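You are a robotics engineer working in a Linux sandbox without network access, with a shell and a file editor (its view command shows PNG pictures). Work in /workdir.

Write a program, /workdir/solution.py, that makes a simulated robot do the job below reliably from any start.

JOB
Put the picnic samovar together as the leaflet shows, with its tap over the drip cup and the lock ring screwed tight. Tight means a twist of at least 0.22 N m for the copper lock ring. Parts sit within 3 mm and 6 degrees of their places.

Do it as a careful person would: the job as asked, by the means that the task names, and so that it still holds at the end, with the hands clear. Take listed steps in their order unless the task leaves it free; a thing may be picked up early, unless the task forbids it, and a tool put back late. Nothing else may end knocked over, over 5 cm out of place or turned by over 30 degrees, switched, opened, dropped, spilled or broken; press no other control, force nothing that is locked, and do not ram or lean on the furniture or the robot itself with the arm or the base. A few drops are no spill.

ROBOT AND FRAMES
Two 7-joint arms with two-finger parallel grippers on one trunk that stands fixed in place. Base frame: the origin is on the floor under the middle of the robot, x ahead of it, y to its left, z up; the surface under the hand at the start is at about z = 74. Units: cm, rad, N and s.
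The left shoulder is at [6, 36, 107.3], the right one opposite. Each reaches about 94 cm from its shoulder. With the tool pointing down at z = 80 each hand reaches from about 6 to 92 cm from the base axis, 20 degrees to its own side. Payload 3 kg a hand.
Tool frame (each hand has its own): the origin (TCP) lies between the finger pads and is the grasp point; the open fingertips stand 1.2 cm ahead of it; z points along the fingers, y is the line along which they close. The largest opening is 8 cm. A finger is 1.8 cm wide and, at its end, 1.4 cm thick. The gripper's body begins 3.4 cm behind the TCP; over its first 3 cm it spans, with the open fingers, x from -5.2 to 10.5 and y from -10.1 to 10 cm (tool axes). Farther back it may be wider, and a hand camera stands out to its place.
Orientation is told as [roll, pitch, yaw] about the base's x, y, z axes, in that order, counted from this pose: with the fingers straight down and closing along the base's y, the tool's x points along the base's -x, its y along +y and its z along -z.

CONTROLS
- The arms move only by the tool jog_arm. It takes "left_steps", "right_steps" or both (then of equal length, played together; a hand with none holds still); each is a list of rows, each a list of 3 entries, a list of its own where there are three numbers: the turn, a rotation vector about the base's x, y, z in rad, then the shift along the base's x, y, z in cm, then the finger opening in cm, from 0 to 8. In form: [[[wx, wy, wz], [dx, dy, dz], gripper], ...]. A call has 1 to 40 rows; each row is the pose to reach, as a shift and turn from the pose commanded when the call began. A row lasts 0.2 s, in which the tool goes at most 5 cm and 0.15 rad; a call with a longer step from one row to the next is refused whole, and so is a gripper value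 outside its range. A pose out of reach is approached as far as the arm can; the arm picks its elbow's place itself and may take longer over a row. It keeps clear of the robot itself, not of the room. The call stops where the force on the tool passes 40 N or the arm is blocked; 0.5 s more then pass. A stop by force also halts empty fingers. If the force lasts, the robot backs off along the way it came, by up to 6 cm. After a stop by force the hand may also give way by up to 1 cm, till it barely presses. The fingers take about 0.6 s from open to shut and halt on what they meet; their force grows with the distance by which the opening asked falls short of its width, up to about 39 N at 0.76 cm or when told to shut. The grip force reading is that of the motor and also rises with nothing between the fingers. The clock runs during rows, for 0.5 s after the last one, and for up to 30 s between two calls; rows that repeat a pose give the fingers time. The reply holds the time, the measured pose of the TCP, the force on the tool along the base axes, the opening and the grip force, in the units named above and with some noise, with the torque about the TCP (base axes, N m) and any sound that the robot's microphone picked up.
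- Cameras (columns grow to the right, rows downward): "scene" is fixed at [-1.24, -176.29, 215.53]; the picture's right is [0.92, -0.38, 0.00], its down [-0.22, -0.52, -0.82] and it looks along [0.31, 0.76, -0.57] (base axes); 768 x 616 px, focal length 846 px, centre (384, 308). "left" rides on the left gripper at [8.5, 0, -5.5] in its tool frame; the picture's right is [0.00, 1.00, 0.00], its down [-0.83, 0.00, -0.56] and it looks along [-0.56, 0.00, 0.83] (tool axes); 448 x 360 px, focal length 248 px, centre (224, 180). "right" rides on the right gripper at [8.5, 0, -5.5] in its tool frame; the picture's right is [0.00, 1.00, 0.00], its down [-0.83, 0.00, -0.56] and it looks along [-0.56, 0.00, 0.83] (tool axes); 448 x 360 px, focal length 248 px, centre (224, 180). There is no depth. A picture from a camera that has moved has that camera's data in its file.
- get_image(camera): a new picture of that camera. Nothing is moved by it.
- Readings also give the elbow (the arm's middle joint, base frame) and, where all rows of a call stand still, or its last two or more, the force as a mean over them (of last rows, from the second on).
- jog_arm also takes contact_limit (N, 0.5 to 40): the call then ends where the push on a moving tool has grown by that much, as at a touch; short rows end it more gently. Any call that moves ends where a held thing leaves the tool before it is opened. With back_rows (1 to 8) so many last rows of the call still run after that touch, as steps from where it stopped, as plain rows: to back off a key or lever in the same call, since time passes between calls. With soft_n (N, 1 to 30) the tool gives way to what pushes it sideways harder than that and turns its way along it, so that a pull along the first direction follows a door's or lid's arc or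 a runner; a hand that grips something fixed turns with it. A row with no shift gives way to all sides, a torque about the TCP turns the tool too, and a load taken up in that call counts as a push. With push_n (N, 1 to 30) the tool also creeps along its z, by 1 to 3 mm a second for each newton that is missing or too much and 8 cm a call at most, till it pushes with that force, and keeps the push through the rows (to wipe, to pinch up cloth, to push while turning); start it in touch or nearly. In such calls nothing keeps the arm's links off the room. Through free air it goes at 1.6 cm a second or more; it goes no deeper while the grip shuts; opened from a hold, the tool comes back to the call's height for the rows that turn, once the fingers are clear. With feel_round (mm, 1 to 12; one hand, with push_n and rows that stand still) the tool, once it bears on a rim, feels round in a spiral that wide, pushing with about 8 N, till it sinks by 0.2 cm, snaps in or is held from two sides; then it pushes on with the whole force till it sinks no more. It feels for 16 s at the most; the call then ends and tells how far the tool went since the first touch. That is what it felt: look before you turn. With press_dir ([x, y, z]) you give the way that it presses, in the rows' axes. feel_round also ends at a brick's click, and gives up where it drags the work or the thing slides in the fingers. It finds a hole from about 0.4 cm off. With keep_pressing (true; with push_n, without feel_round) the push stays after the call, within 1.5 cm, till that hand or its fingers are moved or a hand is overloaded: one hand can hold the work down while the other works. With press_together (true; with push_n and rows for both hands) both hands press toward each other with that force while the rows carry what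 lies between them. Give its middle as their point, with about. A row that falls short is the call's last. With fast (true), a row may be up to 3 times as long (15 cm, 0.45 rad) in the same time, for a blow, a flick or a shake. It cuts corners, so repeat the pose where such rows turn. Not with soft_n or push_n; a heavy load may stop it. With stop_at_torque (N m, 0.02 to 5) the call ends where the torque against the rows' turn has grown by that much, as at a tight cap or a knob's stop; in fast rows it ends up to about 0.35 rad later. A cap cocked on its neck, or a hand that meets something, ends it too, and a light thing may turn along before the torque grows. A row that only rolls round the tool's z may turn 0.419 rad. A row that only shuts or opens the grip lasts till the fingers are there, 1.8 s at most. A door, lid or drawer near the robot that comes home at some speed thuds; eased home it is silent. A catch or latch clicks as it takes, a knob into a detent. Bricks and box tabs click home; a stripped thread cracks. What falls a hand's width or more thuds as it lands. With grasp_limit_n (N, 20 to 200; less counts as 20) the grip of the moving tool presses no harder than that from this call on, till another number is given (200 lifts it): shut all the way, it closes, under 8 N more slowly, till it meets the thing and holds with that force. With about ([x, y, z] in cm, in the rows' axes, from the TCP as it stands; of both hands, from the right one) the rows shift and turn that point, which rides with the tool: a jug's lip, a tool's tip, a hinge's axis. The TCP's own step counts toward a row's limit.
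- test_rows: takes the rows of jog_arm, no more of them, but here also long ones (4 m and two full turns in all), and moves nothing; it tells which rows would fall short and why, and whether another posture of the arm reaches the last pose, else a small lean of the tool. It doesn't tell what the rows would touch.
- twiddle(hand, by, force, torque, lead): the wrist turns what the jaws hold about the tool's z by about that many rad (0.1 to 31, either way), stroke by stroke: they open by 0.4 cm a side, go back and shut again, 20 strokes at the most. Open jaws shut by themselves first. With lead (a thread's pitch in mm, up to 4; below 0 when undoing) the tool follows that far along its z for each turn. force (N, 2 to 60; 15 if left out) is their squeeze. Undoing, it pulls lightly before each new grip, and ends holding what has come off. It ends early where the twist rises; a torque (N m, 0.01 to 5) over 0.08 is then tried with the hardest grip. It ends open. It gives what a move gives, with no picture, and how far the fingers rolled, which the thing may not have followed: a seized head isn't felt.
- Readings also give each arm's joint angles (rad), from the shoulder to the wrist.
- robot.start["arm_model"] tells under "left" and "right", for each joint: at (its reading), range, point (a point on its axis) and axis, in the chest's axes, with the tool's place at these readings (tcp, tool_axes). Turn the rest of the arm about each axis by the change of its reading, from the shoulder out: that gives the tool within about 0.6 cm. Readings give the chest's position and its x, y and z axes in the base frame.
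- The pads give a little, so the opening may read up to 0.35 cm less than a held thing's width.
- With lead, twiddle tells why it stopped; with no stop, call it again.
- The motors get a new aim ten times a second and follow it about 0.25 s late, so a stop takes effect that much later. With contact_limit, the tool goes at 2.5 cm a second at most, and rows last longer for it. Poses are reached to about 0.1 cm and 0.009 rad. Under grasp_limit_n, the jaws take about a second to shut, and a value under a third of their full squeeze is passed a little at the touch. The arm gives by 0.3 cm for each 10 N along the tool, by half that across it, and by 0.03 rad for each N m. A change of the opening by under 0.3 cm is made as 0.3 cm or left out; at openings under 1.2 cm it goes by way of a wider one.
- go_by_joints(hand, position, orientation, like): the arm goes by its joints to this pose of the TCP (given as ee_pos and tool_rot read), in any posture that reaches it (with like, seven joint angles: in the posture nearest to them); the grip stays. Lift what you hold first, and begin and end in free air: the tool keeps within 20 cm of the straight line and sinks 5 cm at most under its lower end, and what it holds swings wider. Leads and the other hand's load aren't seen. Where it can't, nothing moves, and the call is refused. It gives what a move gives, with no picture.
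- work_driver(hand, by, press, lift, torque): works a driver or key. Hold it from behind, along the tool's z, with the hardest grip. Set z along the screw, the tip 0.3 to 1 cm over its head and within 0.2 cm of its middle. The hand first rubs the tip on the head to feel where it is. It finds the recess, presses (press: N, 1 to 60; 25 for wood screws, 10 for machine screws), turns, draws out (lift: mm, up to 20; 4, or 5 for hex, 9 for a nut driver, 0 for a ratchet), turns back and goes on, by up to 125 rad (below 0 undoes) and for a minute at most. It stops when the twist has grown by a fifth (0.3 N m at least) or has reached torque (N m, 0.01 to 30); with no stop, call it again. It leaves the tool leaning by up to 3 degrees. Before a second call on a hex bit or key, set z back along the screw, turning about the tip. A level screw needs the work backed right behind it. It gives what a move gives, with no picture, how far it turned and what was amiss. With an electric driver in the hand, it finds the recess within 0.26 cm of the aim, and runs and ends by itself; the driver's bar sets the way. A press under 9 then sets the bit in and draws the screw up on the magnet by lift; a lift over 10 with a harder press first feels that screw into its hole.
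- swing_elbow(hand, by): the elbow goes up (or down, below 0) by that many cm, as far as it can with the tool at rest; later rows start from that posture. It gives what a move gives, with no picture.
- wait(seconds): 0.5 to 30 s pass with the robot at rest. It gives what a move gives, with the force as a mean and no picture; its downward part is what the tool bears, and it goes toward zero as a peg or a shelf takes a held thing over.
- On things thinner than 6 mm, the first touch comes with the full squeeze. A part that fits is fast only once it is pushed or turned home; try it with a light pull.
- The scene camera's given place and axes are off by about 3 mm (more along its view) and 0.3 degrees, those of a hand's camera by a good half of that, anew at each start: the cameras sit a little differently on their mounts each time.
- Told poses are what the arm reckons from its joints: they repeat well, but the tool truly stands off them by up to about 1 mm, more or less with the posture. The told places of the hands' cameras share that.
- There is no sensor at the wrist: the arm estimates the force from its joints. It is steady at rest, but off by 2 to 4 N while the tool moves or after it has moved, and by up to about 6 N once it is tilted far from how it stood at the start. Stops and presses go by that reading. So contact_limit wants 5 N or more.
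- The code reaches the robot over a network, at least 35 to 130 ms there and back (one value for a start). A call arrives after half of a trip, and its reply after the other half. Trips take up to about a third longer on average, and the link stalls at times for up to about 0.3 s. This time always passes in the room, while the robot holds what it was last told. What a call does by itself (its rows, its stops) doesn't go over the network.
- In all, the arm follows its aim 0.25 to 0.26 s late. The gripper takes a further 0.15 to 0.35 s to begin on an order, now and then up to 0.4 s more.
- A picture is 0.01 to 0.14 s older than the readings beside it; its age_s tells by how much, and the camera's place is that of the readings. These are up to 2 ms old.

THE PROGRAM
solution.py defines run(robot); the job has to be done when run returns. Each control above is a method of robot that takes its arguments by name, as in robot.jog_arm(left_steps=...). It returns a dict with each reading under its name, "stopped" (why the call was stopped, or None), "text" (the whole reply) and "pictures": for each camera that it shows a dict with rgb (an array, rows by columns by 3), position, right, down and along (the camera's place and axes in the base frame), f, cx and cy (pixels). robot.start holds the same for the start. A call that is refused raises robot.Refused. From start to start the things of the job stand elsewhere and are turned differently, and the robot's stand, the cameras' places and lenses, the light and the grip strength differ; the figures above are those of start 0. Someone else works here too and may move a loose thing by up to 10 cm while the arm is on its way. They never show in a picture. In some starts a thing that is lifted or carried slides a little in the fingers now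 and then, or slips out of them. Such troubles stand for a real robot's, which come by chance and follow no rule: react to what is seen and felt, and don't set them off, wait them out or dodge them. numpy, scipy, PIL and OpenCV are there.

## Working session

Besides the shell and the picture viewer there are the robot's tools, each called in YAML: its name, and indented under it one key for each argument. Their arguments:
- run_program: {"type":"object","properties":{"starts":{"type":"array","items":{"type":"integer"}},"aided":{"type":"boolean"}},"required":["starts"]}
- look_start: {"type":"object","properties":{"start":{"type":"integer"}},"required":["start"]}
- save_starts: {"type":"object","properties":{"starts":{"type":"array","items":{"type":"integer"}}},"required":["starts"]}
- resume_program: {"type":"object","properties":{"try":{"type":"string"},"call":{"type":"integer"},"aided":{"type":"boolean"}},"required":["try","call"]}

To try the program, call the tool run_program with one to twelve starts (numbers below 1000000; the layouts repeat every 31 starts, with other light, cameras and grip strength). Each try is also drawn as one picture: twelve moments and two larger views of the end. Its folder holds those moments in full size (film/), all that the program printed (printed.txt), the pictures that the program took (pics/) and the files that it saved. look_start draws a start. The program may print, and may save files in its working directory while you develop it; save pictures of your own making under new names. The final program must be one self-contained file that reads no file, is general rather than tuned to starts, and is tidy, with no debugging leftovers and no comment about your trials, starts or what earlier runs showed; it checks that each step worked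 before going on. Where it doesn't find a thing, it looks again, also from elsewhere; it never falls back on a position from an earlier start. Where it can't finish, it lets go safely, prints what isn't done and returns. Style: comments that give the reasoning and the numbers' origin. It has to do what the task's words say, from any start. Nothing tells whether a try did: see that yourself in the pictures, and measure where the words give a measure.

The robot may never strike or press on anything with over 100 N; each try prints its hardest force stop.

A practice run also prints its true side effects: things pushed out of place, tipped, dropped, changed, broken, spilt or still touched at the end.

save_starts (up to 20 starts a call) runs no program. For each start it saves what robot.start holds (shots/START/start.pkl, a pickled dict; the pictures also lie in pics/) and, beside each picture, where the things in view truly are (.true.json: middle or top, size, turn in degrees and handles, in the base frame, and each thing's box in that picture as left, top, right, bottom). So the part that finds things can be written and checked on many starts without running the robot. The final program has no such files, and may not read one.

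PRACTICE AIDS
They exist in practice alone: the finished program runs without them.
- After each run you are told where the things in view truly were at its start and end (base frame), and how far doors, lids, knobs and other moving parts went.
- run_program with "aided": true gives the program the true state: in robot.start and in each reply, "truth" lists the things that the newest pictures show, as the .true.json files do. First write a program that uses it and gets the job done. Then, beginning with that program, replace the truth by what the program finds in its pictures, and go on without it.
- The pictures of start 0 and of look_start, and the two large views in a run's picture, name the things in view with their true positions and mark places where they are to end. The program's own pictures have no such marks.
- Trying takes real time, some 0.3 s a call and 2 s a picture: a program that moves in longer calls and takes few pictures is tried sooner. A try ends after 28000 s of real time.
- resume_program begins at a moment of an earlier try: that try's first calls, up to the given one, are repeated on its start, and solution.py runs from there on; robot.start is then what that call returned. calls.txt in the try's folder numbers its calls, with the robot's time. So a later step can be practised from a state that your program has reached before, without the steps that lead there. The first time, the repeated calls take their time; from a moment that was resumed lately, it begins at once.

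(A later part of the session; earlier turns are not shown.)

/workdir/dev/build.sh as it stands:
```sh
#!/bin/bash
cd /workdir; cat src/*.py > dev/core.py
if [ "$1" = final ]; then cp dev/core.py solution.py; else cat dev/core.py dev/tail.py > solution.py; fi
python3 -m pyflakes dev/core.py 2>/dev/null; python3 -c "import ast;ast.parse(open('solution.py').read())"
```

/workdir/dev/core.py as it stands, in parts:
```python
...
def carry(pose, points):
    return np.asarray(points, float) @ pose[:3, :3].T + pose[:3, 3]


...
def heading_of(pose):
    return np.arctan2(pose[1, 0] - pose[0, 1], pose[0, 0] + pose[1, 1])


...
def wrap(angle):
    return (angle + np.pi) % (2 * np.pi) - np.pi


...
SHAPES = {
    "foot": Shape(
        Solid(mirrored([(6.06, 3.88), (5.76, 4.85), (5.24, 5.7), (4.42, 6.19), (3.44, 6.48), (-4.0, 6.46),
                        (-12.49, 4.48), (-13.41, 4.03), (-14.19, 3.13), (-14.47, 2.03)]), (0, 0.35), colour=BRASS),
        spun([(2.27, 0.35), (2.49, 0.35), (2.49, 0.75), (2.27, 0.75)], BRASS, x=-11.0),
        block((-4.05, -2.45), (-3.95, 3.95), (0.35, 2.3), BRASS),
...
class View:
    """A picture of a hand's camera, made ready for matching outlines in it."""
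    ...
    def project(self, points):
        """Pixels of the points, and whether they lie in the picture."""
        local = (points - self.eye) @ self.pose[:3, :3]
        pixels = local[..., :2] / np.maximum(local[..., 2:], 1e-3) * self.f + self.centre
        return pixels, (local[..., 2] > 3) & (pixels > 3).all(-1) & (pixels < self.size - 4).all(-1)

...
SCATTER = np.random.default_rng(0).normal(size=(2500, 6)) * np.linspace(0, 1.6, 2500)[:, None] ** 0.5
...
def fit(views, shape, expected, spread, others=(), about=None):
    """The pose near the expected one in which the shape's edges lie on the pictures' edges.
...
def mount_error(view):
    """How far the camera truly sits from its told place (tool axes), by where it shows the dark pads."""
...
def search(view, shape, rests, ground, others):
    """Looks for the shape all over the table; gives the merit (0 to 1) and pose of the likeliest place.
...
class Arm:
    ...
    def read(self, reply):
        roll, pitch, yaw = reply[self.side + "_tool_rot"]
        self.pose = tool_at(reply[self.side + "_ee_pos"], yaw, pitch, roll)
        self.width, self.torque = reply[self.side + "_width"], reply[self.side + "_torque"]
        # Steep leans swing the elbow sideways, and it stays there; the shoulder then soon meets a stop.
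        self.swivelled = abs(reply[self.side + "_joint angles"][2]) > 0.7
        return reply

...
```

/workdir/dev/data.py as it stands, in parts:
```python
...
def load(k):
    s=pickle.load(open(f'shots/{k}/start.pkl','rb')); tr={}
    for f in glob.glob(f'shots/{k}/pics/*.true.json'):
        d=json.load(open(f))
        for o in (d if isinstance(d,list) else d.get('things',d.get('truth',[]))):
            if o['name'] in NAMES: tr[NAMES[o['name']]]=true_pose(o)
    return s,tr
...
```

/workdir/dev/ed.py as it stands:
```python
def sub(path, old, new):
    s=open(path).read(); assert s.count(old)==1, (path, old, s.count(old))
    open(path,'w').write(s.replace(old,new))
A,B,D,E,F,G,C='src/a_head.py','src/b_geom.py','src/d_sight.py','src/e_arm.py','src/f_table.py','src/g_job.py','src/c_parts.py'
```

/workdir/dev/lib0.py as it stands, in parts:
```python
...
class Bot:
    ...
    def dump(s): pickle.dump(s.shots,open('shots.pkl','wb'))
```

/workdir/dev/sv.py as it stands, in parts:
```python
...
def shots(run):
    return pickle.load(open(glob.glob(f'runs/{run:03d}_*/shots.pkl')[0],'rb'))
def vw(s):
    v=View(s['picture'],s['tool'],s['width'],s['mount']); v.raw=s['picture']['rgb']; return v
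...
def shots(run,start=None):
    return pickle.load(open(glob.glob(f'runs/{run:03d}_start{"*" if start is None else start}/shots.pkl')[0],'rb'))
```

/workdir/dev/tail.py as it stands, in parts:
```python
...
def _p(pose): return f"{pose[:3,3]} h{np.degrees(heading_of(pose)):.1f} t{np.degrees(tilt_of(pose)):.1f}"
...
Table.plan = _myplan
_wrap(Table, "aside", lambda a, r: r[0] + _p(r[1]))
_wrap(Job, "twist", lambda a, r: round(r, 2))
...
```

```bash
cd /workdir; grep -n "INSPECT\|MISHAP\|STUD\|CHECK_SEAT\|PLAN key\|TWIST\|heard" runs/051_start41/log.txt | cut -c1-200 | sed -n 8,70p
```

```text
269:[116   204] CHECK_SEAT tank off [-0.01 -0.03  0.  ] askew -0.6
270:[116   204] PLAN key cost 4.7 left grasp [-0.26 -0.44  0.2 ] w2.46 put [-0.06 -0.44  0.2 ] goal [67.06  2.95 81.8 ] h-178.3 t0.0
304:[135   232] INSPECT key left
325:[142   242] CHECK_SEAT key off [0.03 0.04 0.  ] askew -1.2
364:[164   284] INSPECT lid right
368:[165   284] CHECK_SEAT lid off [0.07 0.02 0.  ] askew 0.0
394:[179   308] MISHAP in put the ring slipped out of the fingers
427:[192   327] STUDY ring
448:[202   347] STUDIED ring [84.78 21.65 74.6 ] h-0.1 t0.0 18s TRUE (array([84.8, 21.8, 74.6]), 0, 202)
485:[221   382] INSPECT ring left
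489:[222   382] CHECK_SEAT ring off [0.02 0.02 0.  ] askew 0.0
500:[225   385] CHECK_SEAT tank off [-0.01 -0.03  0.  ] askew -0.2
541:[262   492] TWIST 0.22
546:[266   500] TWIST 0.19
551:[270   508] TWIST 0.59
561:[277   520] INSPECT tank 
571:[280   526] CHECK_SEAT tank off [-0.01 -0.03  0.  ] askew -1.0
572:[280   526] INSPECT key 
593:[287   537] MISHAP in check_seat the key is not to be seen in its seat
594:[287   537] MISHAP in inspect the key is not to be seen in its seat
626:[302   558] STUDY key
664:[321   598] STUDIED key [67.28  3.09 81.62] h0.1 t1.7 45s TRUE (array([67.2,  3.3, 81.8]), 0, 321)
665:[321   598] INSPECT tank 
676:[325   608] CHECK_SEAT tank off [-0.01 -0.03  0.  ] askew -1.1
677:[325   608] INSPECT key 
698:[332   619] MISHAP in check_seat the key is not to be seen in its seat
699:[332   619] MISHAP in inspect the key is not to be seen in its seat
731:[347   640] STUDY key
854:[400   758] STUDIED key [57.52 22.85 74.08] h162.7 t73.1 130s TRUE (array([67.2,  3.3, 81.8]), 0, 400)
855:[400   758] INSPECT tank 
866:[404   775] CHECK_SEAT tank off [-0.01 -0.03  0.  ] askew -1.0
867:[404   775] PLAN key none
868:[404   775] PLAN key none
881:[416   775] PLAN key cost 12.1 left grasp [-0.  0.  0.] w5.052537136117618 put [0. 0. 0.] goal [71.31 27.37 75.06] h162.7 t73.1
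896:[428   775] PLAN key cost 12.1 left grasp [-0.  0.  0.] w5.052537136117618 put [0. 0. 0.] goal [71.31 27.37 75.06] h162.7 t73.1
905:[433   789] MISHAP in grasp the key is not where it was
906:[433   789] MISHAP in shift the key is not where it was
961:[471   851] STUDY key
1064:[513   942] STUDIED key [57.   24.97 74.36] h-172.6 t66.4 106s TRUE (array([67.2,  3.3, 81.8]), 0, 513)
1065:[513   942] INSPECT tank 
1079:[520   964] CHECK_SEAT tank off [-0.01 -0.03  0.  ] askew -1.1
1099:[539   964] PLAN key none
2274:[1713   964] PLAN key cost 7.0 left grasp [-1.41  0.48  0.27] w0.48 put [-1.48 -0.6   0.  ] goal [68.35 30.24 74.63] h-178.0 t3.1
```

```bash
cd /workdir && sed -n '304,325p;572,593p;626,664p' runs/051_start41/log.txt | grep "look\|fit" | cut -c1-170 | awk '/look/ || /sup 0.(3[5-9]|[4-9])/'; ls -la runs/051_start41/
```

```text
[138   236]   look 36 left
[142   242]   look 37 left
[142   242]     fit tank [36, 37] s0.1 sup 0.46 sh 0.84 n1368 [75.77  3.28 79.29] h1.9 t0.0 d[0.25 0.06 0.09] ERR [ 0.1  -0.12  0.09] h-0.1 tt0
[142   242]     fit key [36, 37] s0.15 sup 0.43 sh 0.83 n139 [67.3   3.04 81.74] h-179.3 t0.1 d[ 0.03  0.04 -0.06] ERR [ 0.1  -0.06 -0.06] h179.7 tt0
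[142   242]     fit key [36, 37] s0.15 sup 0.37 sh 0.85 n144 [67.13  3.12 81.75] h-11.2 t0.1 d[-0.14  0.12 -0.05] ERR [-0.07  0.02 -0.05] h-12.2 tt0
[283   531]   look 64 left
[287   537]   look 65 left
[287   537]     fit tank [64, 65] s0.1 sup 0.45 sh 0.55 n921 [75.79  3.26 79.24] h1.0 t0.0 d[0.21 0.03 0.04] ERR [ 0.12 -0.19  0.04] h0.0 tt0
[287   537]     fit key [64, 65] s0.15 sup 0.35 sh 0.84 n140 [67.38  3.16 81.72] h-176.0 t0.2 d[ 0.1   0.04 -0.08] ERR [ 0.18 -0.14 -0.08] h-178.0 tt0
[287   537]     fit key [64, 65] s0.15 sup 0.36 sh 0.85 n141 [67.13  3.25 81.77] h-13.2 t0.3 d[-0.15  0.14 -0.03] ERR [-0.07 -0.05 -0.03] h-15.2 tt0
[287   537]     fit key [64, 65] s0.15 sup 0.36 sh 0.84 n141 [67.13  3.25 81.77] h-12.4 t0.5 d[-0.15  0.14 -0.03] ERR [-0.07 -0.05 -0.03] h-14.4 tt0
[305   569]   look 69 left
[308   573]   look 70 left
[311   576]   look 71 left
[311   576]     fit key [69, 70, 71] s0.25 sup 0.35 sh 0.86 n221 [67.06  3.16 81.69] h-176.6 t3.4 d[-0.14  0.12 -0.11] ERR [-0.14 -0.14 -0.11] h-178.6 tt0
[314   589]   look 72 left
[318   594]   look 73 left
[321   598]   look 74 left
[321   598]     fit key [72, 73, 74] s0.25 sup 0.41 sh 0.87 n223 [67.18  3.1  81.66] h1.4 t2.6 d[ 0.18  0.06 -0.14] ERR [-0.02 -0.2  -0.14] h-0.6 tt0
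[321   598]     fit key [72, 73, 74] s0.25 sup 0.41 sh 0.84 n220 [67.22  3.01 81.63] h-180.0 t3.1 d[-0.03  0.38 -0.04] ERR [ 0.02 -0.29 -0.17] h178.0 tt0
[321   598]     fit key [72, 73, 74] s0.25 sup 0.42 sh 0.89 n227 [67.28  3.09 81.62] h0.1 t1.7 d[-0.46  0.06 -0.02] ERR [ 0.08 -0.21 -0.18] h-1.9 tt0
[321   598]     fit key [72, 73, 74] s0.25 sup 0.36 sh 0.89 n230 [66.99  3.59 81.69] h0.7 t8.3 d[ 0.   -0.07 -0.16] ERR [-0.21  0.29 -0.11] h-1.3 tt0
total 59672
drwxr-xr-x   4 agent agent     4096 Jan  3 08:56 .
drwxr-xr-x 135 agent agent     4096 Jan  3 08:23 ..
-rw-r--r--   1 agent agent    38573 Jan  1  1970 calls.txt
drwxr-xr-x   2 agent agent     4096 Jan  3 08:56 film
-rw-r--r--   1 agent agent  1586412 Jan  1  1970 film.png
-rw-r--r--   1 agent agent   166424 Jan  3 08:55 log.txt
drwxr-xr-x   2 agent agent    12288 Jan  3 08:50 pics
-rw-r--r--   1 agent agent      972 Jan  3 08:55 printed.txt
-rw-r--r--   1 agent agent 59142483 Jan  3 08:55 shots.pkl
-rw-r--r--   1 agent agent   125837 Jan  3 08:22 solution.py
```

```bash
cd /workdir && cat src/d_sight.py | sed -n 1,290p; cat dev/sv.py
```

```text
# ---------------------------------------------------------------- sight

CHANCE = 0.25  # the support that a wrong outline finds in clutter


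class View:
    """A picture of a hand's camera, made ready for matching outlines in it."""
    CONTRAST = 8.0  # grey levels a pixel at which an edge counts half; grain stays under 3

    def __init__(self, picture, tool, opening, mount=np.zeros(3)):
        axes = Rotation.from_matrix(np.c_[picture["right"], picture["down"], picture["along"]]).as_matrix()
        self.pose = frame(picture["position"] + tool[:3, :3] @ mount, axes)
        self.eye, self.tool, self.f = self.pose[:3, 3], tool, picture["f"]
        self.centre = np.array([picture["cx"], picture["cy"]]) - 0.5  # pixel indices name a pixel's middle
        self.fingers, self.opening = fingers(tool, opening), opening
        self.rgb = cv2.GaussianBlur(np.asarray(picture["rgb"], np.float32), (0, 0), 0.7)
        self.size = np.array(self.rgb.shape[1::-1])
        self.gx, self.gy = (cv2.Sobel(self.rgb, cv2.CV_32F, *order) / 8 for order in ((1, 0), (0, 1)))
        self.fields = {}

    def project(self, points):
        """Pixels of the points, and whether they lie in the picture."""
        local = (points - self.eye) @ self.pose[:3, :3]
        pixels = local[..., :2] / np.maximum(local[..., 2:], 1e-3) * self.f + self.centre
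        return pixels, (local[..., 2] > 3) & (pixels > 3).all(-1) & (pixels < self.size - 4).all(-1)

    def across(self, points, ways):
        """For edge points: their normals in the picture, how far they move along these for a cm
        along each base axis, and how little their edge is foreshortened."""
        local, ways = (points - self.eye) @ self.pose[:3, :3], ways @ self.pose[:3, :3]
        ray = local[:, :2] / local[:, 2:]
        along = ways[:, :2] - ray * ways[:, 2:]
        normals = unit(along)[:, ::-1] * [1, -1]
        slopes = self.f * np.c_[normals, -(normals * ray).sum(1)] / local[:, 2:]
        return normals, slopes @ self.pose[:3, :3].T, np.minimum(np.linalg.norm(along, axis=1), 1)

    def sample(self, image, pixels):
        index = np.clip(np.rint(pixels), 0, self.size - 1).astype(int)
        return image[index[..., 1], index[..., 0]]

    def field(self, blur):
        """The picture's edges as complex numbers of twice their normal's angle, spread by blur pixels.

        An outline that lies on its edges scores 1 in it, and clutter cancels out."""
        if 0 not in self.fields:
            gx, gy = self.gx, self.gy
            twice = (gx * gx - gy * gy).sum(2) + 2j * (gx * gy).sum(2)
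            strength, angle = np.abs(twice), np.angle(twice) / 2
            u, v = np.meshgrid(*(np.arange(n, dtype=np.float32) for n in self.size))
            beside = [cv2.remap(strength, u + side * np.cos(angle), v + side * np.sin(angle), cv2.INTER_LINEAR)
                      for side in (-1, 1)]
            self.fields[0] = (strength >= np.maximum(*beside)) * twice / (strength + self.CONTRAST ** 2)
        if blur not in self.fields:
            wide = 2.5 * blur * gaussian_filter(self.fields[0], blur)  # 2.5 = sqrt(2 pi) restores a line's height
            self.fields[blur] = wide / np.maximum(np.abs(wide), 1)
        return self.fields[blur]

    def nearest_edges(self, pixels, normals, reach):
        """How many pixels along each normal the likeliest edge lies, and how clear it is (0 to 1)."""
        steps = np.arange(-reach - 0.5, reach + 0.75, 0.5)
        line = np.float32(pixels[:, None] + steps[:, None] * normals[:, None])
        gx, gy = (cv2.remap(g, line[..., 0], line[..., 1], cv2.INTER_CUBIC) for g in (self.gx, self.gy))
        nx, ny = normals[:, None, :1], normals[:, None, 1:]
        over, along = np.linalg.norm(gx * nx + gy * ny, axis=2), np.linalg.norm(gy * nx - gx * ny, axis=2)
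        middle = over[:, 1:-1]
        peak = (middle >= over[:, :-2]) & (middle > over[:, 2:]) & (middle > 2 * along[:, 1:-1])
        merit = peak * np.sqrt(middle) * np.exp(-(steps[1:-1] / reach) ** 2)
        best = merit.argmax(1) + 1
        before, top, after = (over[np.arange(len(best)), best + k] for k in (-1, 0, 1))
        offsets = steps[best] + 0.25 * (before - after) / np.minimum(before - 2 * top + after, -1e-6)
        found = merit.max(1) > 0
        return np.where(found, offsets, 0), found * top ** 2 / (top ** 2 + self.CONTRAST ** 2)

    def unhidden(self, points, others):
        """Which points are in the picture and behind neither a finger nor one of the other things."""
        seen = self.project(points)[1]
        for shape, pose in [*self.fingers, *others]:
            if seen.any():
                back = inverse(pose)
                seen[seen] = ~shape.hides(carry(back, points[seen]), carry(back, self.eye))
        return seen

    def colours(self):
        """For each material, how much each pixel looks like it (0 to 1)."""
        # The fingers are grey, so they show the light's and the camera's colour cast.
        spots = [(0.9, side * (self.opening / 2 + 1.1 + 0.7 * max(0, -0.4 - z)), z)
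                 for side in (-1, 1) for z in np.linspace(-1.5, 1, 12)]
        grey = np.median(np.log(self.sample(self.rgb, self.project(carry(self.tool, spots))[0]) + 8), 0)
        r, g, b = np.moveaxis(np.log(self.rgb + 8) - grey + grey.mean(), 2, 0)
        light = np.maximum(np.maximum(r, g), b) - np.percentile(g, 75)

        def rise(value, low, high):
            return np.clip((value - low) / (high - low), 0, 1)

        dark = rise(light, -1.2, -1.6)
        warm, red = rise(r - b, 0.45, 0.75), rise(r - g, 0.38, 0.55)
        return np.stack([
            np.maximum(warm * (1 - 0.6 * red), 0.5 * dark), warm * red,
            dark * rise(np.abs(r - b), 0.6, 0.3), np.maximum(rise(b - g, 0.15, 0.4), 0.3 * dark),
            rise(r - b, 0.3, 0.5) * rise(r - g, 0.1, 0.25), rise(b - r, -0.1, 0.03) * (1 - dark)])


Sighting = collections.namedtuple("Sighting", "pose support share length")
SCATTER = np.random.default_rng(0).normal(size=(2500, 6)) * np.linspace(0, 1.6, 2500)[:, None] ** 0.5


def weight(seen):
    """How many more edge points speak for a sighting than would by chance."""
    return (seen.support - CHANCE) * seen.length


def doubled(normals):
    return (normals[:, 0] - 1j * normals[:, 1]) ** 2


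def outline_in(view, shape, pose, others):
    """The edge points that the view should show, their directions, and the share that is in sight."""
    points, ways, _ = shape.edges(carry(inverse(pose), view.eye))
    seen = view.unhidden(carry(pose, points), others)
    return points[seen], ways[seen], seen.mean()


def fit(views, shape, expected, spread, others=(), about=None):
    """The pose near the expected one in which the shape's edges lie on the pictures' edges.

    spread: how far it may be off (1 sigma) along and round the axes of the frame `about`, which is
    the base's at the shape's middle if left out. support: the part of the outline that met an edge.
    """
    about = frame(carry(expected, shape.middle)) if about is None else about
    spread, back = np.asarray(spread, float), inverse(about) @ expected

    def moved(change):
        return about @ frame(change[:3], turn(change[3:])) @ back

    def outlines(pose):
        found = [(view, *outline_in(view, shape, pose, others)) for view in views]
        return [entry for entry in found if len(entry[1]) >= 10]

    def settle(change, seen, reaches):
        for reach in reaches:
            pose = moved(change)
            normal, right, met, whole = np.diag(spread ** -2), -change / spread ** 2, 0, 0
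            for view, points, ways, _ in seen:
                at = carry(pose, points)
                normals, slopes, length = view.across(at, ways @ pose[:3, :3].T)
                offsets, clear = view.nearest_edges(view.project(at)[0], normals, reach)
                weights = length * clear / (1 + (offsets / (0.3 * reach)) ** 2)
                jacobian = np.c_[slopes @ about[:3, :3],
                                 np.cross(at - carry(about, change[:3]), slopes) @ about[:3, :3]]
                normal, right = normal + (jacobian.T * weights) @ jacobian, right + jacobian.T @ (weights * offsets)
                # Edges are found to about 0.6 pixels, and the shapes are true to about 0.03 cm.
                near = np.abs(offsets) < 0.6 + 0.03 * np.linalg.norm(slopes, axis=1)
                met, whole = met + (length * near * np.minimum(2 * clear, 1)).sum(), whole + length.sum()
            change = change + np.linalg.solve(normal, right)
        return met / whole, change

    seen = outlines(expected)
    if not seen:
        return Sighting(expected, 0.0, 0.0, 0)
    # Rims show two or three edges side by side, so scattered poses are rated first, to start on the right one.
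    changes, rating = SCATTER * spread, -0.004 * (SCATTER ** 2).sum(1)
    turns = turn(changes[:, 3:]).transpose(0, 2, 1)
    for view, points, ways, _ in seen:
        some = thinned(len(points), 200)
        normals = view.across(carry(expected, points[some]), ways[some] @ expected[:3, :3].T)[0]
        pixels = view.project(carry(about, carry(back, points[some]) @ turns + changes[:, None, :3]))[0]
        rating = rating + (view.sample(view.field(2), pixels) * doubled(normals)).real.mean(1) / len(seen)
    _, change = max((settle(changes[k], seen, (3, 2)) for k in np.argsort(-rating)[:4]), key=lambda pair: pair[0])
    seen = outlines(moved(change)) or seen
    support, change = settle(change, seen, (3, 2, 2, 2))
    return Sighting(moved(change), support, max(entry[3] for entry in seen), sum(len(entry[1]) for entry in seen))


def mount_error(view):
    """How far the camera truly sits from its told place (tool axes), by where it shows the dark pads."""
    ends = np.array([(PAD_EDGES + [0, view.opening / 2, 0]) * [1, side, 1] for side in (-1, 1)]).reshape(-1, 2, 3)
    points = carry(view.tool, np.linspace(ends[:, 0], ends[:, 1], 10).reshape(-1, 3))
    ways = np.tile(unit(ends[:, 1] - ends[:, 0]), (10, 1)) @ view.tool[:3, :3].T
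    normals, slopes, _ = view.across(points, ways)
    shifts = 0.2 * SCATTER[:, :3]  # the task gives a good half of 3 mm
    pixels = view.project(points + shifts[:, None])[0]
    shift = shifts[(view.sample(view.field(1), pixels) * doubled(normals)).real.mean(1).argmax()]
    for reach in (3, 2, 2):
        offsets, clear = view.nearest_edges(view.project(points + shift)[0], normals, reach)
        weights = clear / (1 + (offsets / 0.8) ** 2)
        shift = shift + np.linalg.solve((slopes.T * weights) @ slopes + np.eye(3), slopes.T @ (weights * offsets))
    return -shift @ view.tool[:3, :3]


def tint(view, shape, axes, places, free):
    """How well the colours suit the shape at each of the places; free masks what is known to be other things."""
    points, _, materials = shape.skin()
    some = thinned(len(points), 48)
    pixels, inside = view.project(places[:, None] + points[some] @ axes.T)
    u, v = np.moveaxis(np.clip(np.rint(pixels), 0, view.size - 1).astype(int), -1, 0)
    return np.where(inside & free[v, u], view.colours[materials[some], v, u], 0.2).mean(1)


def painted(view, things):
    """The pixels that the things cover, each solid taken as convex."""
    mask = np.zeros(view.size[::-1], np.uint8)
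    for shape, pose in things:
        for solid in shape.solids * (shape is not TRAY):
            pixels, inside = view.project(carry(pose, solid.skin(0.7)[0]))
            if inside.any():
                cv2.fillConvexPoly(mask, cv2.convexHull(np.int32(np.clip(pixels + 0.5, -2000, 2000))), 1)
    return mask


def free_pixels(view, others):
    """The pixels that neither the fingers nor the other things account for."""
    return cv2.dilate(painted(view, [*view.fingers, *others]), np.ones((5, 5), np.uint8)) == 0


def coloured_pixels(view, shape, pose, free):
    """How many of the pixels that the shape would cover have its colours, less a toll for each."""
    covered = (painted(view, [(shape, pose)]) > 0) & free
    return (view.colours[np.unique(shape.skin()[2])].max(0)[covered] - 0.3).sum()


def rate(view, shape, axes, places, step, free):
    """How much of the shape's outline lies on edges at each of the places, give or take half a step."""
    rating, sides = np.zeros(len(places)), shape.side_of((view.eye - places) @ axes)
    for side in np.unique(sides, axis=0):
        group = (sides == side).all(1)
        points, ways = (column @ axes.T for column in shape.outline_from(tuple(side)))
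        normals, slopes, _ = view.across(points + places[group].mean(0), ways)
        blur = int(np.clip(round(0.6 * step * np.linalg.norm(slopes, axis=1).mean()), 1, 6))
        pixels, inside = view.project(places[group, None] + points)
        match = (view.sample(view.field(blur), pixels) * doubled(normals)).real - 0.1
        rating[group] = (match * (inside & view.sample(free, pixels))).sum(1)
    return rating


def search(view, shape, rests, ground, others):
    """Looks for the shape all over the table; gives the merit (0 to 1) and pose of the likeliest place.

    rests: poses in which it may lie on a plane at z = 0. ground: gives a grid of places on the ground.
    Colour picks out places cheaply, the outline rates them, and a fit settles the best of them.
    """
    step, free = max(0.4, 0.07 * shape.radius), free_pixels(view, others)
    grid = ground(step)
    grid = grid[view.project(grid)[1] & (np.linalg.norm(grid - view.eye, axis=1) < 60)]
    wanted = view.colours[np.unique(shape.skin()[2])].max(0) * free
    near = cv2.dilate(np.uint8(cv2.blur(np.float32(wanted), (3, 3)) > 0.4), np.ones((15, 15), np.uint8))
    tinted = []
    for rest in rests:
        places = grid + rest[:3, 3] - carry(rest, shape.middle) * [1, 1, 0]
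        places = places[view.sample(near, view.project(places + rest[:3, :3] @ shape.middle)[0]) > 0]
        tinted.append((rest[:3, :3], places, tint(view, shape, rest[:3, :3], places, free)))
    least = max([0.25, *np.sort(np.concatenate([colour for _, _, colour in tinted]))[-30000:][:1]])
    rated = []
    for axes, places, colour in tinted:
        places, colour = places[colour >= least], colour[colour >= least]
        rated += zip(rate(view, shape, axes, places, step, free) * np.sqrt(colour), places, itertools.repeat(axes))

    tried = []
    for _, place, axes in sorted(rated, key=lambda entry: -entry[0])[:400]:
        if len(tried) < 6 and not any(apart(shape, frame(place, axes), other) < 3 * step for other in tried):
            tried.append(frame(place, axes))
    if not tried:
        return 0.0, None

    def merit_of(seen):
        colour = tint(view, shape, seen.pose[:3, :3], seen.pose[None, :3, 3], free)[0]
        return seen.support * min(1, 0.55 + colour) * min(1, 0.4 + seen.share)

    best = max((fit([view], shape, pose, resting(shape, pose, step), others) for pose in tried),
               key=lambda seen: (merit_of(seen) - CHANCE) * seen.length)
    best = righted(view, shape, best, others)
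    return merit_of(best), best.pose


def righted(view, shape, seen, others, margin=0):
    """The sighting, or one at another heading that is better by a margin of edge points.

    A round body fits at any heading; only its tap, spout or handles tell the true one. These are
    thin, so their colour is counted too: a cm2 of it like the 15 edge points round it.
    """
    if shape.round:
        return seen
    place, free = seen.pose[:3, 3], free_pixels(view, others)
    turned = [turn(UP * angle) @ seen.pose[:3, :3] for angle in np.arange(0.2, 6.1, 0.05)]
    likeliest = max(turned, key=lambda axes: rate(view, shape, axes, place[None], 0.4, free)[0])
    rivals = [fit([view], shape, frame(place, axes), resting(shape, seen.pose, 0.4), others)
              for axes in (likeliest, turn(UP * np.pi) @ seen.pose[:3, :3])]
    worth = 15 * (np.linalg.norm(place - view.eye) / view.f) ** 2
    return max([seen, *(rival for rival in rivals if rival.support > 0.75 * seen.support)],
               key=lambda one: (weight(one) + worth * coloured_pixels(view, shape, one.pose, free)
from data import *
import glob
def shots(run):
    return pickle.load(open(glob.glob(f'runs/{run:03d}_*/shots.pkl')[0],'rb'))
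def vw(s):
    v=View(s['picture'],s['tool'],s['width'],s['mount']); v.raw=s['picture']['rgb']; return v
def show(run,idx,out='dev/a.png',size=(620,480),names=None,truth=False,crop=False):
    S=shots(run); ims=[]
    for i in idx:
        s=S[i]; v=vw(s); P=dict(s['poses'])
        if s['held']: P[s['held']]=s['tool']@s['grip']
        for n,p,_ in s['fits']:
            if n in SHAPES: P[n]=p
        if truth: P.update({n:t[0] for n,t in s['truth'].items()})
        th=[(SHAPES[n],p) for n,p in P.items() if names is None or n in names]
        im=overlay(v,th,size=size,crop=crop,others=[(SHAPES[n],p) for n,p in P.items() if names is not None and n not in names]) if th else cv2.resize(v.raw,None,fx=size[0]/448,fy=size[0]/448)[::-1,::-1].copy()
        cv2.putText(im,f'{i} c{s["call"]}',(4,16),0,0.5,(255,255,0),1); ims.append(im)
    return ims

def shots(run,start=None):
    return pickle.load(open(glob.glob(f'runs/{run:03d}_start{"*" if start is None else start}/shots.pkl')[0],'rb'))
```

```bash
cd /workdir && cat > dev/t2.py <<'E'
import sys; sys.path.insert(0,'dev')
from sv import *
S=shots(51,41); ims=[]
for i in (36,37,64,65):
    s=S[i]; v=vw(s); t=s['truth']['key'][0]
    c=v.project(carry(t,SHAPES['key'].middle))[0].astype(int); r=45
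    crop=np.pad(v.raw,((r,r),(r,r),(0,0)))[c[1]:c[1]+2*r,c[0]:c[0]+2*r]
    ims.append(np.vstack([cv2.resize(v.raw[::-1,::-1],(360,290)),cv2.resize(crop[::-1,::-1],(360,360),interpolation=cv2.INTER_CUBIC)]))
    print(s['mount'])
cv2.imwrite('dev/a.png',np.hstack(ims)[...,::-1])
E
python dev/t2.py
```

```text
[-0.37 -0.17  0.39]
[-0.37 -0.17  0.39]
[-0.37 -0.17  0.39]
[-0.37 -0.17  0.39]
```

View /workdir/dev/a.png

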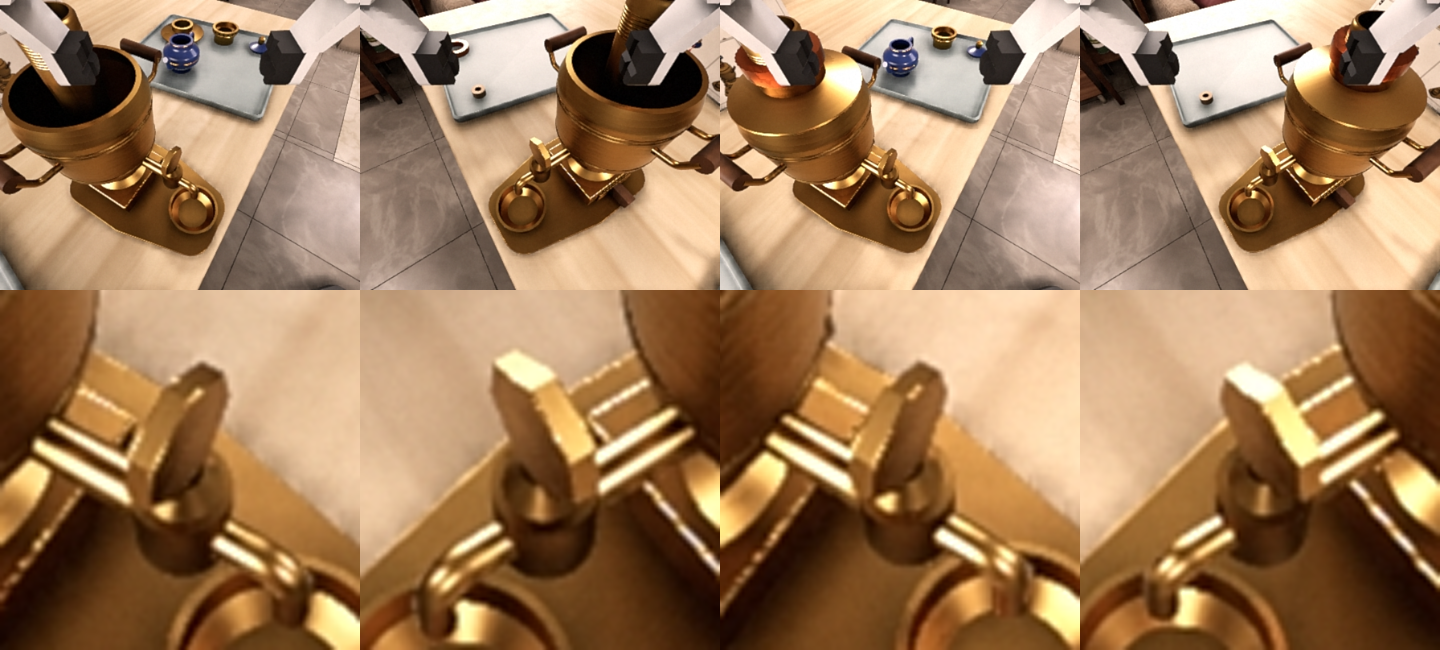

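```bash
cd /workdir && cat > dev/t3.py <<'E'
import sys; sys.path.insert(0,'dev')
from sv import *
S=shots(51,41)
for c in ('left','right'):
    print(c,[mount_error(View(s['picture'],s['tool'],s['width'])).round(2).tolist() for s in S if s['cam']==c and s['width']>7.5 and not s['held']][:14])
for i in (36,37,64,65):
    s=S[i]; v=vw(s); t=s['truth']['key'][0]
    oth=[(SHAPES[n],p) for n,p in s['poses'].items() if n!='key']
    f=fit([v],SHAPES['key'],t,[0.2,0.2,0.02,0.001,0.001,0.1],oth)
    print(i,round(f.support,2),(f.pose-t)[:3,3], 'in tool',s['tool'][:3,:3].T@(f.pose-t)[:3,3],np.degrees(wrap(heading_of(f.pose)-heading_of(t))))
E
python dev/t3.py
```

```text
left [[-0.54, -0.05, 0.49], [0.28, -0.58, -0.19], [-0.52, -0.01, 0.43], [-0.37, -0.17, 0.38], [-0.33, -0.2, 0.39], [-0.5, -0.05, 0.47], [-0.5, -0.04, 0.49], [-0.48, -0.04, 0.5], [-0.49, -0.03, 0.48], [-0.46, -0.05, 0.43], [-0.49, -0.08, 0.47], [-0.51, -0.07, 0.49], [-0.36, 0.05, 0.44], [-0.52, -0.02, 0.47]]
right [[-0.12, 0.09, -0.1], [-0.13, 0.09, -0.1], [-0.13, 0.13, -0.1], [-0.11, 0.11, -0.1], [-0.08, 0.1, -0.15], [-0.1, 0.11, -0.14], [-0.08, 0.1, -0.11], [-0.11, 0.12, -0.13], [-0.12, 0.06, -0.12], [-0.11, 0.1, -0.09], [-0.1, 0.1, -0.12], [-0.11, 0.12, -0.13], [-0.13, 0.11, -0.11], [-0.11, 0.11, -0.12]]
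36 0.63 [-0.15  0.   -0.  ] in tool [ 0.08 -0.12  0.  ] 0.5201507505361755
37 0.68 [ 0.09 -0.09  0.  ] in tool [ 0.02 -0.12 -0.  ] -0.3711313268584
64 0.62 [-0.12 -0.07 -0.  ] in tool [ 0.01 -0.14 -0.  ] 0.6254190632941471
65 0.61 [ 0.16 -0.17  0.  ] in tool [ 0.06 -0.23  0.  ] -0.7531598693426158
```

```bash
cd /workdir && cat > dev/t4.py <<'E'
import sys; sys.path.insert(0,'dev')
from sv import *
out={}
for f in sorted(glob.glob('runs/05[01]_*/shots.pkl')+glob.glob('runs/037_*/shots.pkl')):
    try: S=pickle.load(open(f,'rb'))
    except Exception: continue
    for c in ('left','right'):
        out[f[5:-10],c]=[dict(picture=s['picture'],tool=s['tool'],width=s['width']) for s in S if s['cam']==c and s['width']>7.5 and not s['held']][:14]
pickle.dump(out,open('/tmp/mounts.pkl','wb'))
for k,L in out.items():
    t0=time.time(); M=np.array([mount_error(View(s['picture'],s['tool'],s['width'])) for s in L]); m=np.median(M,0)
    print(k,len(M),m.round(2),'first5 err',np.abs(np.median(M[:5],0)-m).max().round(2),'outliers',(np.abs(M-m).max(1)>0.1).sum(), round((time.time()-t0)/len(M),3))
E
python dev/t4.py
```

```text
('037_start67', 'left') 13 [-0.37 -0.02  0.08] first5 err 0.01 outliers 0 0.054
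('037_start67', 'right') 12 [-0.12 -0.04  0.06] first5 err 0.02 outliers 0 0.052
('037_start68', 'left') 14 [-0.15  0.01 -0.34] first5 err 0.0 outliers 0 0.052
('037_start68', 'right') 13 [ 0.12 -0.12 -0.16] first5 err 0.01 outliers 0 0.042
('037_start69', 'left') 14 [-0.39 -0.15  0.05] first5 err 0.01 outliers 0 0.042
('037_start69', 'right') 9 [-0.1   0.06  0.38] first5 err 0.01 outliers 0 0.042
('037_start70', 'left') 14 [-0.11 -0.   -0.2 ] first5 err 0.01 outliers 0 0.045
('037_start70', 'right') 6 [-0.22 -0.05  0.13] first5 err 0.0 outliers 0 0.05
('037_start71', 'left') 14 [-0.19  0.01 -0.44] first5 err 0.01 outliers 0 0.045
('037_start71', 'right') 10 [ 0.05 -0.03 -0.23] first5 err 0.02 outliers 0 0.044
('050_start74', 'left') 14 [-0.28  0.11 -0.09] first5 err 0.01 outliers 0 0.049
('050_start74', 'right') 11 [ 0.08 -0.08 -0.37] first5 err 0.01 outliers 0 0.051
('050_start75', 'left') 8 [-0.15  0.07  0.16] first5 err 0.02 outliers 0 0.051
('050_start75', 'right') 14 [ 0.03 -0.13  0.08] first5 err 0.02 outliers 0 0.05
('050_start76', 'left') 8 [-0.38 -0.12  0.05] first5 err 0.0 outliers 0 0.049
('050_start76', 'right') 14 [-0.13  0.22 -0.02] first5 err 0.01 outliers 0 0.043
('050_start77', 'left') 8 [-0.16 -0.07 -0.28] first5 err 0.01 outliers 0 0.042
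('050_start77', 'right') 14 [-0.1   0.04  0.14] first5 err 0.0 outliers 0 0.043
('050_start78', 'left') 14 [-0.18  0.04  0.16] first5 err 0.0 outliers 0 0.041
('050_start78', 'right') 10 [ 0.14 -0.04 -0.04] first5 err 0.01 outliers 0 0.043
('050_start79', 'left') 14 [-0.16  0.06 -0.03] first5 err 0.02 outliers 0 0.051
('050_start79', 'right') 14 [ 0.08  0.1  -0.1 ] first5 err 0.01 outliers 0 0.048
('050_start80', 'left') 10 [-0.11  0.23 -0.02] first5 err 0.01 outliers 0 0.04
('050_start80', 'right') 14 [ 0.    0.   -0.26] first5 err 0.02 outliers 0 0.043
('050_start81', 'left') 14 [-0.19 -0.12 -0.07] first5 err 0.01 outliers 0 0.044
('050_start81', 'right') 13 [ 0.2   0.12 -0.21] first5 err 0.01 outliers 0 0.046
('050_start93', 'left') 14 [-0.35  0.04  0.15] first5 err 0.01 outliers 1 0.044
('050_start93', 'right') 10 [-0.16  0.05 -0.01] first5 err 0.01 outliers 0 0.044
('050_start94', 'left') 11 [-0.47 -0.06  0.1 ] first5 err 0.01 outliers 0 0.043
('050_start94', 'right') 14 [-0.12  0.12 -0.12] first5 err 0.01 outliers 0 0.043
('050_start95', 'left') 14 [-0.33 -0.1   0.18] first5 err 0.01 outliers 1 0.051
('050_start95', 'right') 11 [-0.05 -0.03 -0.08] first5 err 0.02 outliers 0 0.046
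('050_start96', 'left') 14 [-0.3  -0.28  0.08] first5 err 0.01 outliers 0 0.045
('050_start96', 'right') 11 [-0.01  0.05  0.36] first5 err 0.02 outliers 0 0.065
('051_start31', 'left') 14 [-0.32  0.13  0.36] first5 err 0.01 outliers 0 0.057
('051_start31', 'right') 14 [-0.25  0.12  0.23] first5 err 0.01 outliers 0 0.042
('051_start32', 'left') 14 [-0.19  0.08 -0.1 ] first5 err 0.01 outliers 0 0.042
('051_start32', 'right') 14 [ 0.15 -0.2  -0.06] first5 err 0.0 outliers 0 0.042
('051_start33', 'left') 14 [-0.39 -0.18 -0.09] first5 err 0.02 outliers 0 0.042
('051_start33', 'right') 14 [-0.03 -0.01 -0.11] first5 err 0.01 outliers 0 0.044
('051_start34', 'left') 14 [-0.18  0.04  0.17] first5 err 0.03 outliers 0 0.044
('051_start34', 'right') 14 [-0.11 -0.01 -0.03] first5 err 0.02 outliers 0 0.052
('051_start35', 'left') 14 [-0.2   0.11 -0.09] first5 err 0.01 outliers 0 0.052
('051_start35', 'right') 14 [ 0.04  0.06 -0.16] first5 err 0.01 outliers 0 0.053
('051_start36', 'left') 14 [-0.17 -0.11 -0.29] first5 err 0.01 outliers 0 0.053
('051_start36', 'right') 14 [ 0.12 -0.16 -0.14] first5 err 0.0 outliers 0 0.052
('051_start37', 'left') 13 [-0.3  -0.    0.07] first5 err 0.01 outliers 0 0.046
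('051_start37', 'right') 14 [ 0.05 -0.08 -0.09] first5 err 0.01 outliers 0 0.042
('051_start38', 'left') 14 [-0.33  0.   -0.14] first5 err 0.03 outliers 0 0.04
('051_start38', 'right') 14 [-0.2   0.11  0.09] first5 err 0.02 outliers 0 0.041
('051_start39', 'left') 14 [0.03 0.02 0.05] first5 err 0.01 outliers 0 0.048
('051_start39', 'right') 14 [-0.17  0.07 -0.25] first5 err 0.01 outliers 0 0.045
('051_start40', 'left') 14 [-0.43  0.04  0.2 ] first5 err 0.01 outliers 0 0.042
('051_start40', 'right') 14 [-0.15 -0.16  0.05] first5 err 0.02 outliers 0 0.042
('051_start41', 'left') 14 [-0.49 -0.05  0.47] first5 err 0.13 outliers 4 0.042
('051_start41', 'right') 14 [-0.11  0.11 -0.12] first5 err 0.01 outliers 0 0.041
('051_start42', 'left') 14 [-0.16 -0.12 -0.09] first5 err 0.01 outliers 0 0.044
('051_start42', 'right') 14 [ 0.08  0.08 -0.03] first5 err 0.01 outliers 0 0.045
```

```bash
cd /workdir && python - <<'E'
import sys; sys.path.append('/workdir/dev')
from ed import *
sub(D,'''    shifts = 0.2 * SCATTER[:, :3]  # the task gives a good half of 3 mm
''','''    # Five times the error that the task gives is searched, in steps of 1.5 pixels.
    shifts = np.array(list(itertools.product(np.arange(-15, 16) * 0.06, repeat=3)))
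''')
sub('dev/tail.py','lambda a, r: r[0] + _p(r[1]))','lambda a, r: r[0] + ("" if r[1] is None else _p(r[1])))')
E
sh dev/build.sh; cat > dev/t4.py <<'E'
import sys; sys.path.insert(0,'dev')
from sv import *
out=pickle.load(open('/tmp/mounts.pkl','rb'))
for k,L in out.items():
    L=L[:8]
    t0=time.time(); M=np.array([mount_error(View(s['picture'],s['tool'],s['width'])) for s in L]); m=np.median(M,0)
    o=(np.abs(M-m).max(1)>0.08).sum()
    if o or '41' in k[0]: print(k,len(M),m.round(2),'first5 err',np.abs(np.median(M[:5],0)-m).max().round(2),'outliers',o, round((time.time()-t0)/len(M),3), (M-m)[np.abs(M-m).max(1)>0.08].round(2).tolist())
E
python dev/t4.py
```

```text
('050_start78', 'left') 8 [-0.17  0.04  0.16] first5 err 0.0 outliers 1 0.34 [[0.0, 0.01, 0.08]]
('051_start32', 'left') 8 [-0.19  0.09 -0.08] first5 err 0.01 outliers 1 0.346 [[0.01, -0.0, -0.09]]
('051_start41', 'left') 8 [-0.51 -0.04  0.49] first5 err 0.0 outliers 0 0.349 []
('051_start41', 'right') 8 [-0.11  0.11 -0.11] first5 err 0.01 outliers 0 0.353 []
```

```bash
cd /workdir && cat > dev/t3.py <<'E'
import sys; sys.path.insert(0,'dev')
from sv import *
S=shots(51,41)
for ii in ((36,37),(64,65)):
    for i in ii: S[i]['mount']=np.array([-0.51,-0.04,0.49])
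    s=S[ii[1]]; t=s['truth']['key'][0]
    oth=[(SHAPES[n],p) for n,p in s['poses'].items() if n!='key']
    f=fit([vw(S[i]) for i in ii],SHAPES['key'],t,[0.15,0.15,0.15,0.02,0.02,0.15],oth)
    print(ii,round(f.support,2),(f.pose-t)[:3,3],np.degrees(wrap(heading_of(f.pose)-heading_of(t))))
E
python dev/t3.py
cat > dev/sup.py <<'E'
import re,glob,collections,sys
import numpy as np
sup=collections.defaultdict(list); w=collections.defaultdict(list)
for f in sorted(glob.glob(sys.argv[1])):
    L=open(f).read().split('\n')
    for i,l in enumerate(L):
        m=re.search(r'CHECK_SEAT (\w+)',l)
        if m:
            n=m.group(1); j=i-1; s=[]
            while f'fit {n} ' in L[j]:
                su=float(re.search(r'sup ([\d.]+)',L[j]).group(1)); N=int(re.search(r' n(\d+)',L[j]).group(1)); e=re.search(r'ERR .* h(-?[\d.]+)',L[j])
                s.append(((su-0.25)*N,su,round((float(e.group(1))+90)%180-90,1) if e else 0)); j-=1
            if s: sup[n].append((*max(s)[1:],f[5:17]))
for n,v in sup.items(): print(n,len(v),'median',np.median([a[0] for a in v]),sorted(v)[:6],'heading err',sorted((abs(a[1]),a[2]) for a in v)[-4:] if n in('key','tank','pot') else '')
E
python dev/sup.py 'runs/05[01]_*/log.txt'
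```

```text
(36, 37) 0.67 [0.02 0.04 0.04] -0.29536153059558634
(64, 65) 0.58 [ 0.05 -0.06  0.04] -0.7706395061998423
cup 38 median 0.9 [(0.85, 0.0, '051_start32/'), (0.85, 0.0, '051_start38/'), (0.86, 0.0, '051_start31/'), (0.86, 0.0, '051_start38/'), (0.87, 0.0, '051_start33/'), (0.87, 0.0, '051_start40/')] heading err 
drawer 24 median 0.765 [(0.57, 0.0, '051_start32/'), (0.61, 0.0, '051_start36/'), (0.64, 0.4, '050_start79/'), (0.64, 0.7, '050_start75/'), (0.69, -0.6, '051_start31/'), (0.71, -0.2, '050_start93/')] heading err 
grate 24 median 0.46499999999999997 [(0.36, 0.0, '051_start35/'), (0.38, 0.0, '051_start33/'), (0.39, 0.0, '050_start75/'), (0.42, 0.0, '050_start76/'), (0.42, 0.0, '050_start95/'), (0.42, 0.0, '050_start96/')] heading err 
tank 86 median 0.61 [(0.51, -0.8, '051_start36/'), (0.51, -0.6, '051_start35/'), (0.52, -0.4, '051_start36/'), (0.53, -0.6, '051_start35/'), (0.54, -0.7, '051_start35/'), (0.54, -0.4, '051_start36/')] heading err [(0.9, '050_start80/'), (0.9, '051_start31/'), (1.0, '050_start79/'), (1.0, '050_start93/')]
key 69 median 0.66 [(0.43, -0.3, '051_start41/'), (0.48, 0.9, '051_start32/'), (0.53, 0.7, '051_start34/'), (0.56, 0.2, '051_start36/'), (0.57, -1.4, '051_start39/'), (0.57, 2.5, '051_start32/')] heading err [(2.0, '051_start31/'), (2.3, '051_start32/'), (2.5, '051_start32/'), (2.7, '051_start32/')]
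lid 23 median 0.84 [(0.79, 0.0, '051_start32/'), (0.81, 0.0, '051_start36/'), (0.81, 0.0, '051_start37/'), (0.82, 0.0, '050_start80/'), (0.82, 0.0, '050_start81/'), (0.82, 0.0, '051_start33/')] heading err 
ring 23 median 0.8 [(0.68, 0.0, '051_start35/'), (0.73, 0.0, '050_start76/'), (0.73, 0.0, '051_start38/'), (0.74, 0.0, '051_start33/'), (0.75, 0.0, '050_start78/'), (0.77, 0.0, '050_start81/')] heading err 
crown 27 median 0.77 [(0.69, 0.0, '051_start36/'), (0.72, 0.0, '050_start95/'), (0.72, 0.0, '051_start33/'), (0.74, 0.0, '050_start75/'), (0.74, 0.0, '050_start93/'), (0.74, 0.0, '051_start32/')] heading err 
pot 26 median 0.61 [(0.58, -0.6, '050_start74/'), (0.58, -0.4, '051_start34/'), (0.58, 0.2, '051_start36/'), (0.59, -0.1, '051_start31/'), (0.59, -0.1, '051_start31/'), (0.6, -0.4, '051_start34/')] heading err [(0.4, '051_start39/'), (0.5, '050_start76/'), (0.6, '050_start74/'), (0.7, '050_start78/')]
cover 22 median 0.805 [(0.7, 0.0, '050_start96/'), (0.73, 0.0, '051_start31/'), (0.73, 0.0, '051_start32/'), (0.73, 0.0, '051_start36/'), (0.74, 0.0, '051_start38/'), (0.77, 0.0, '050_start78/')] heading err 
```

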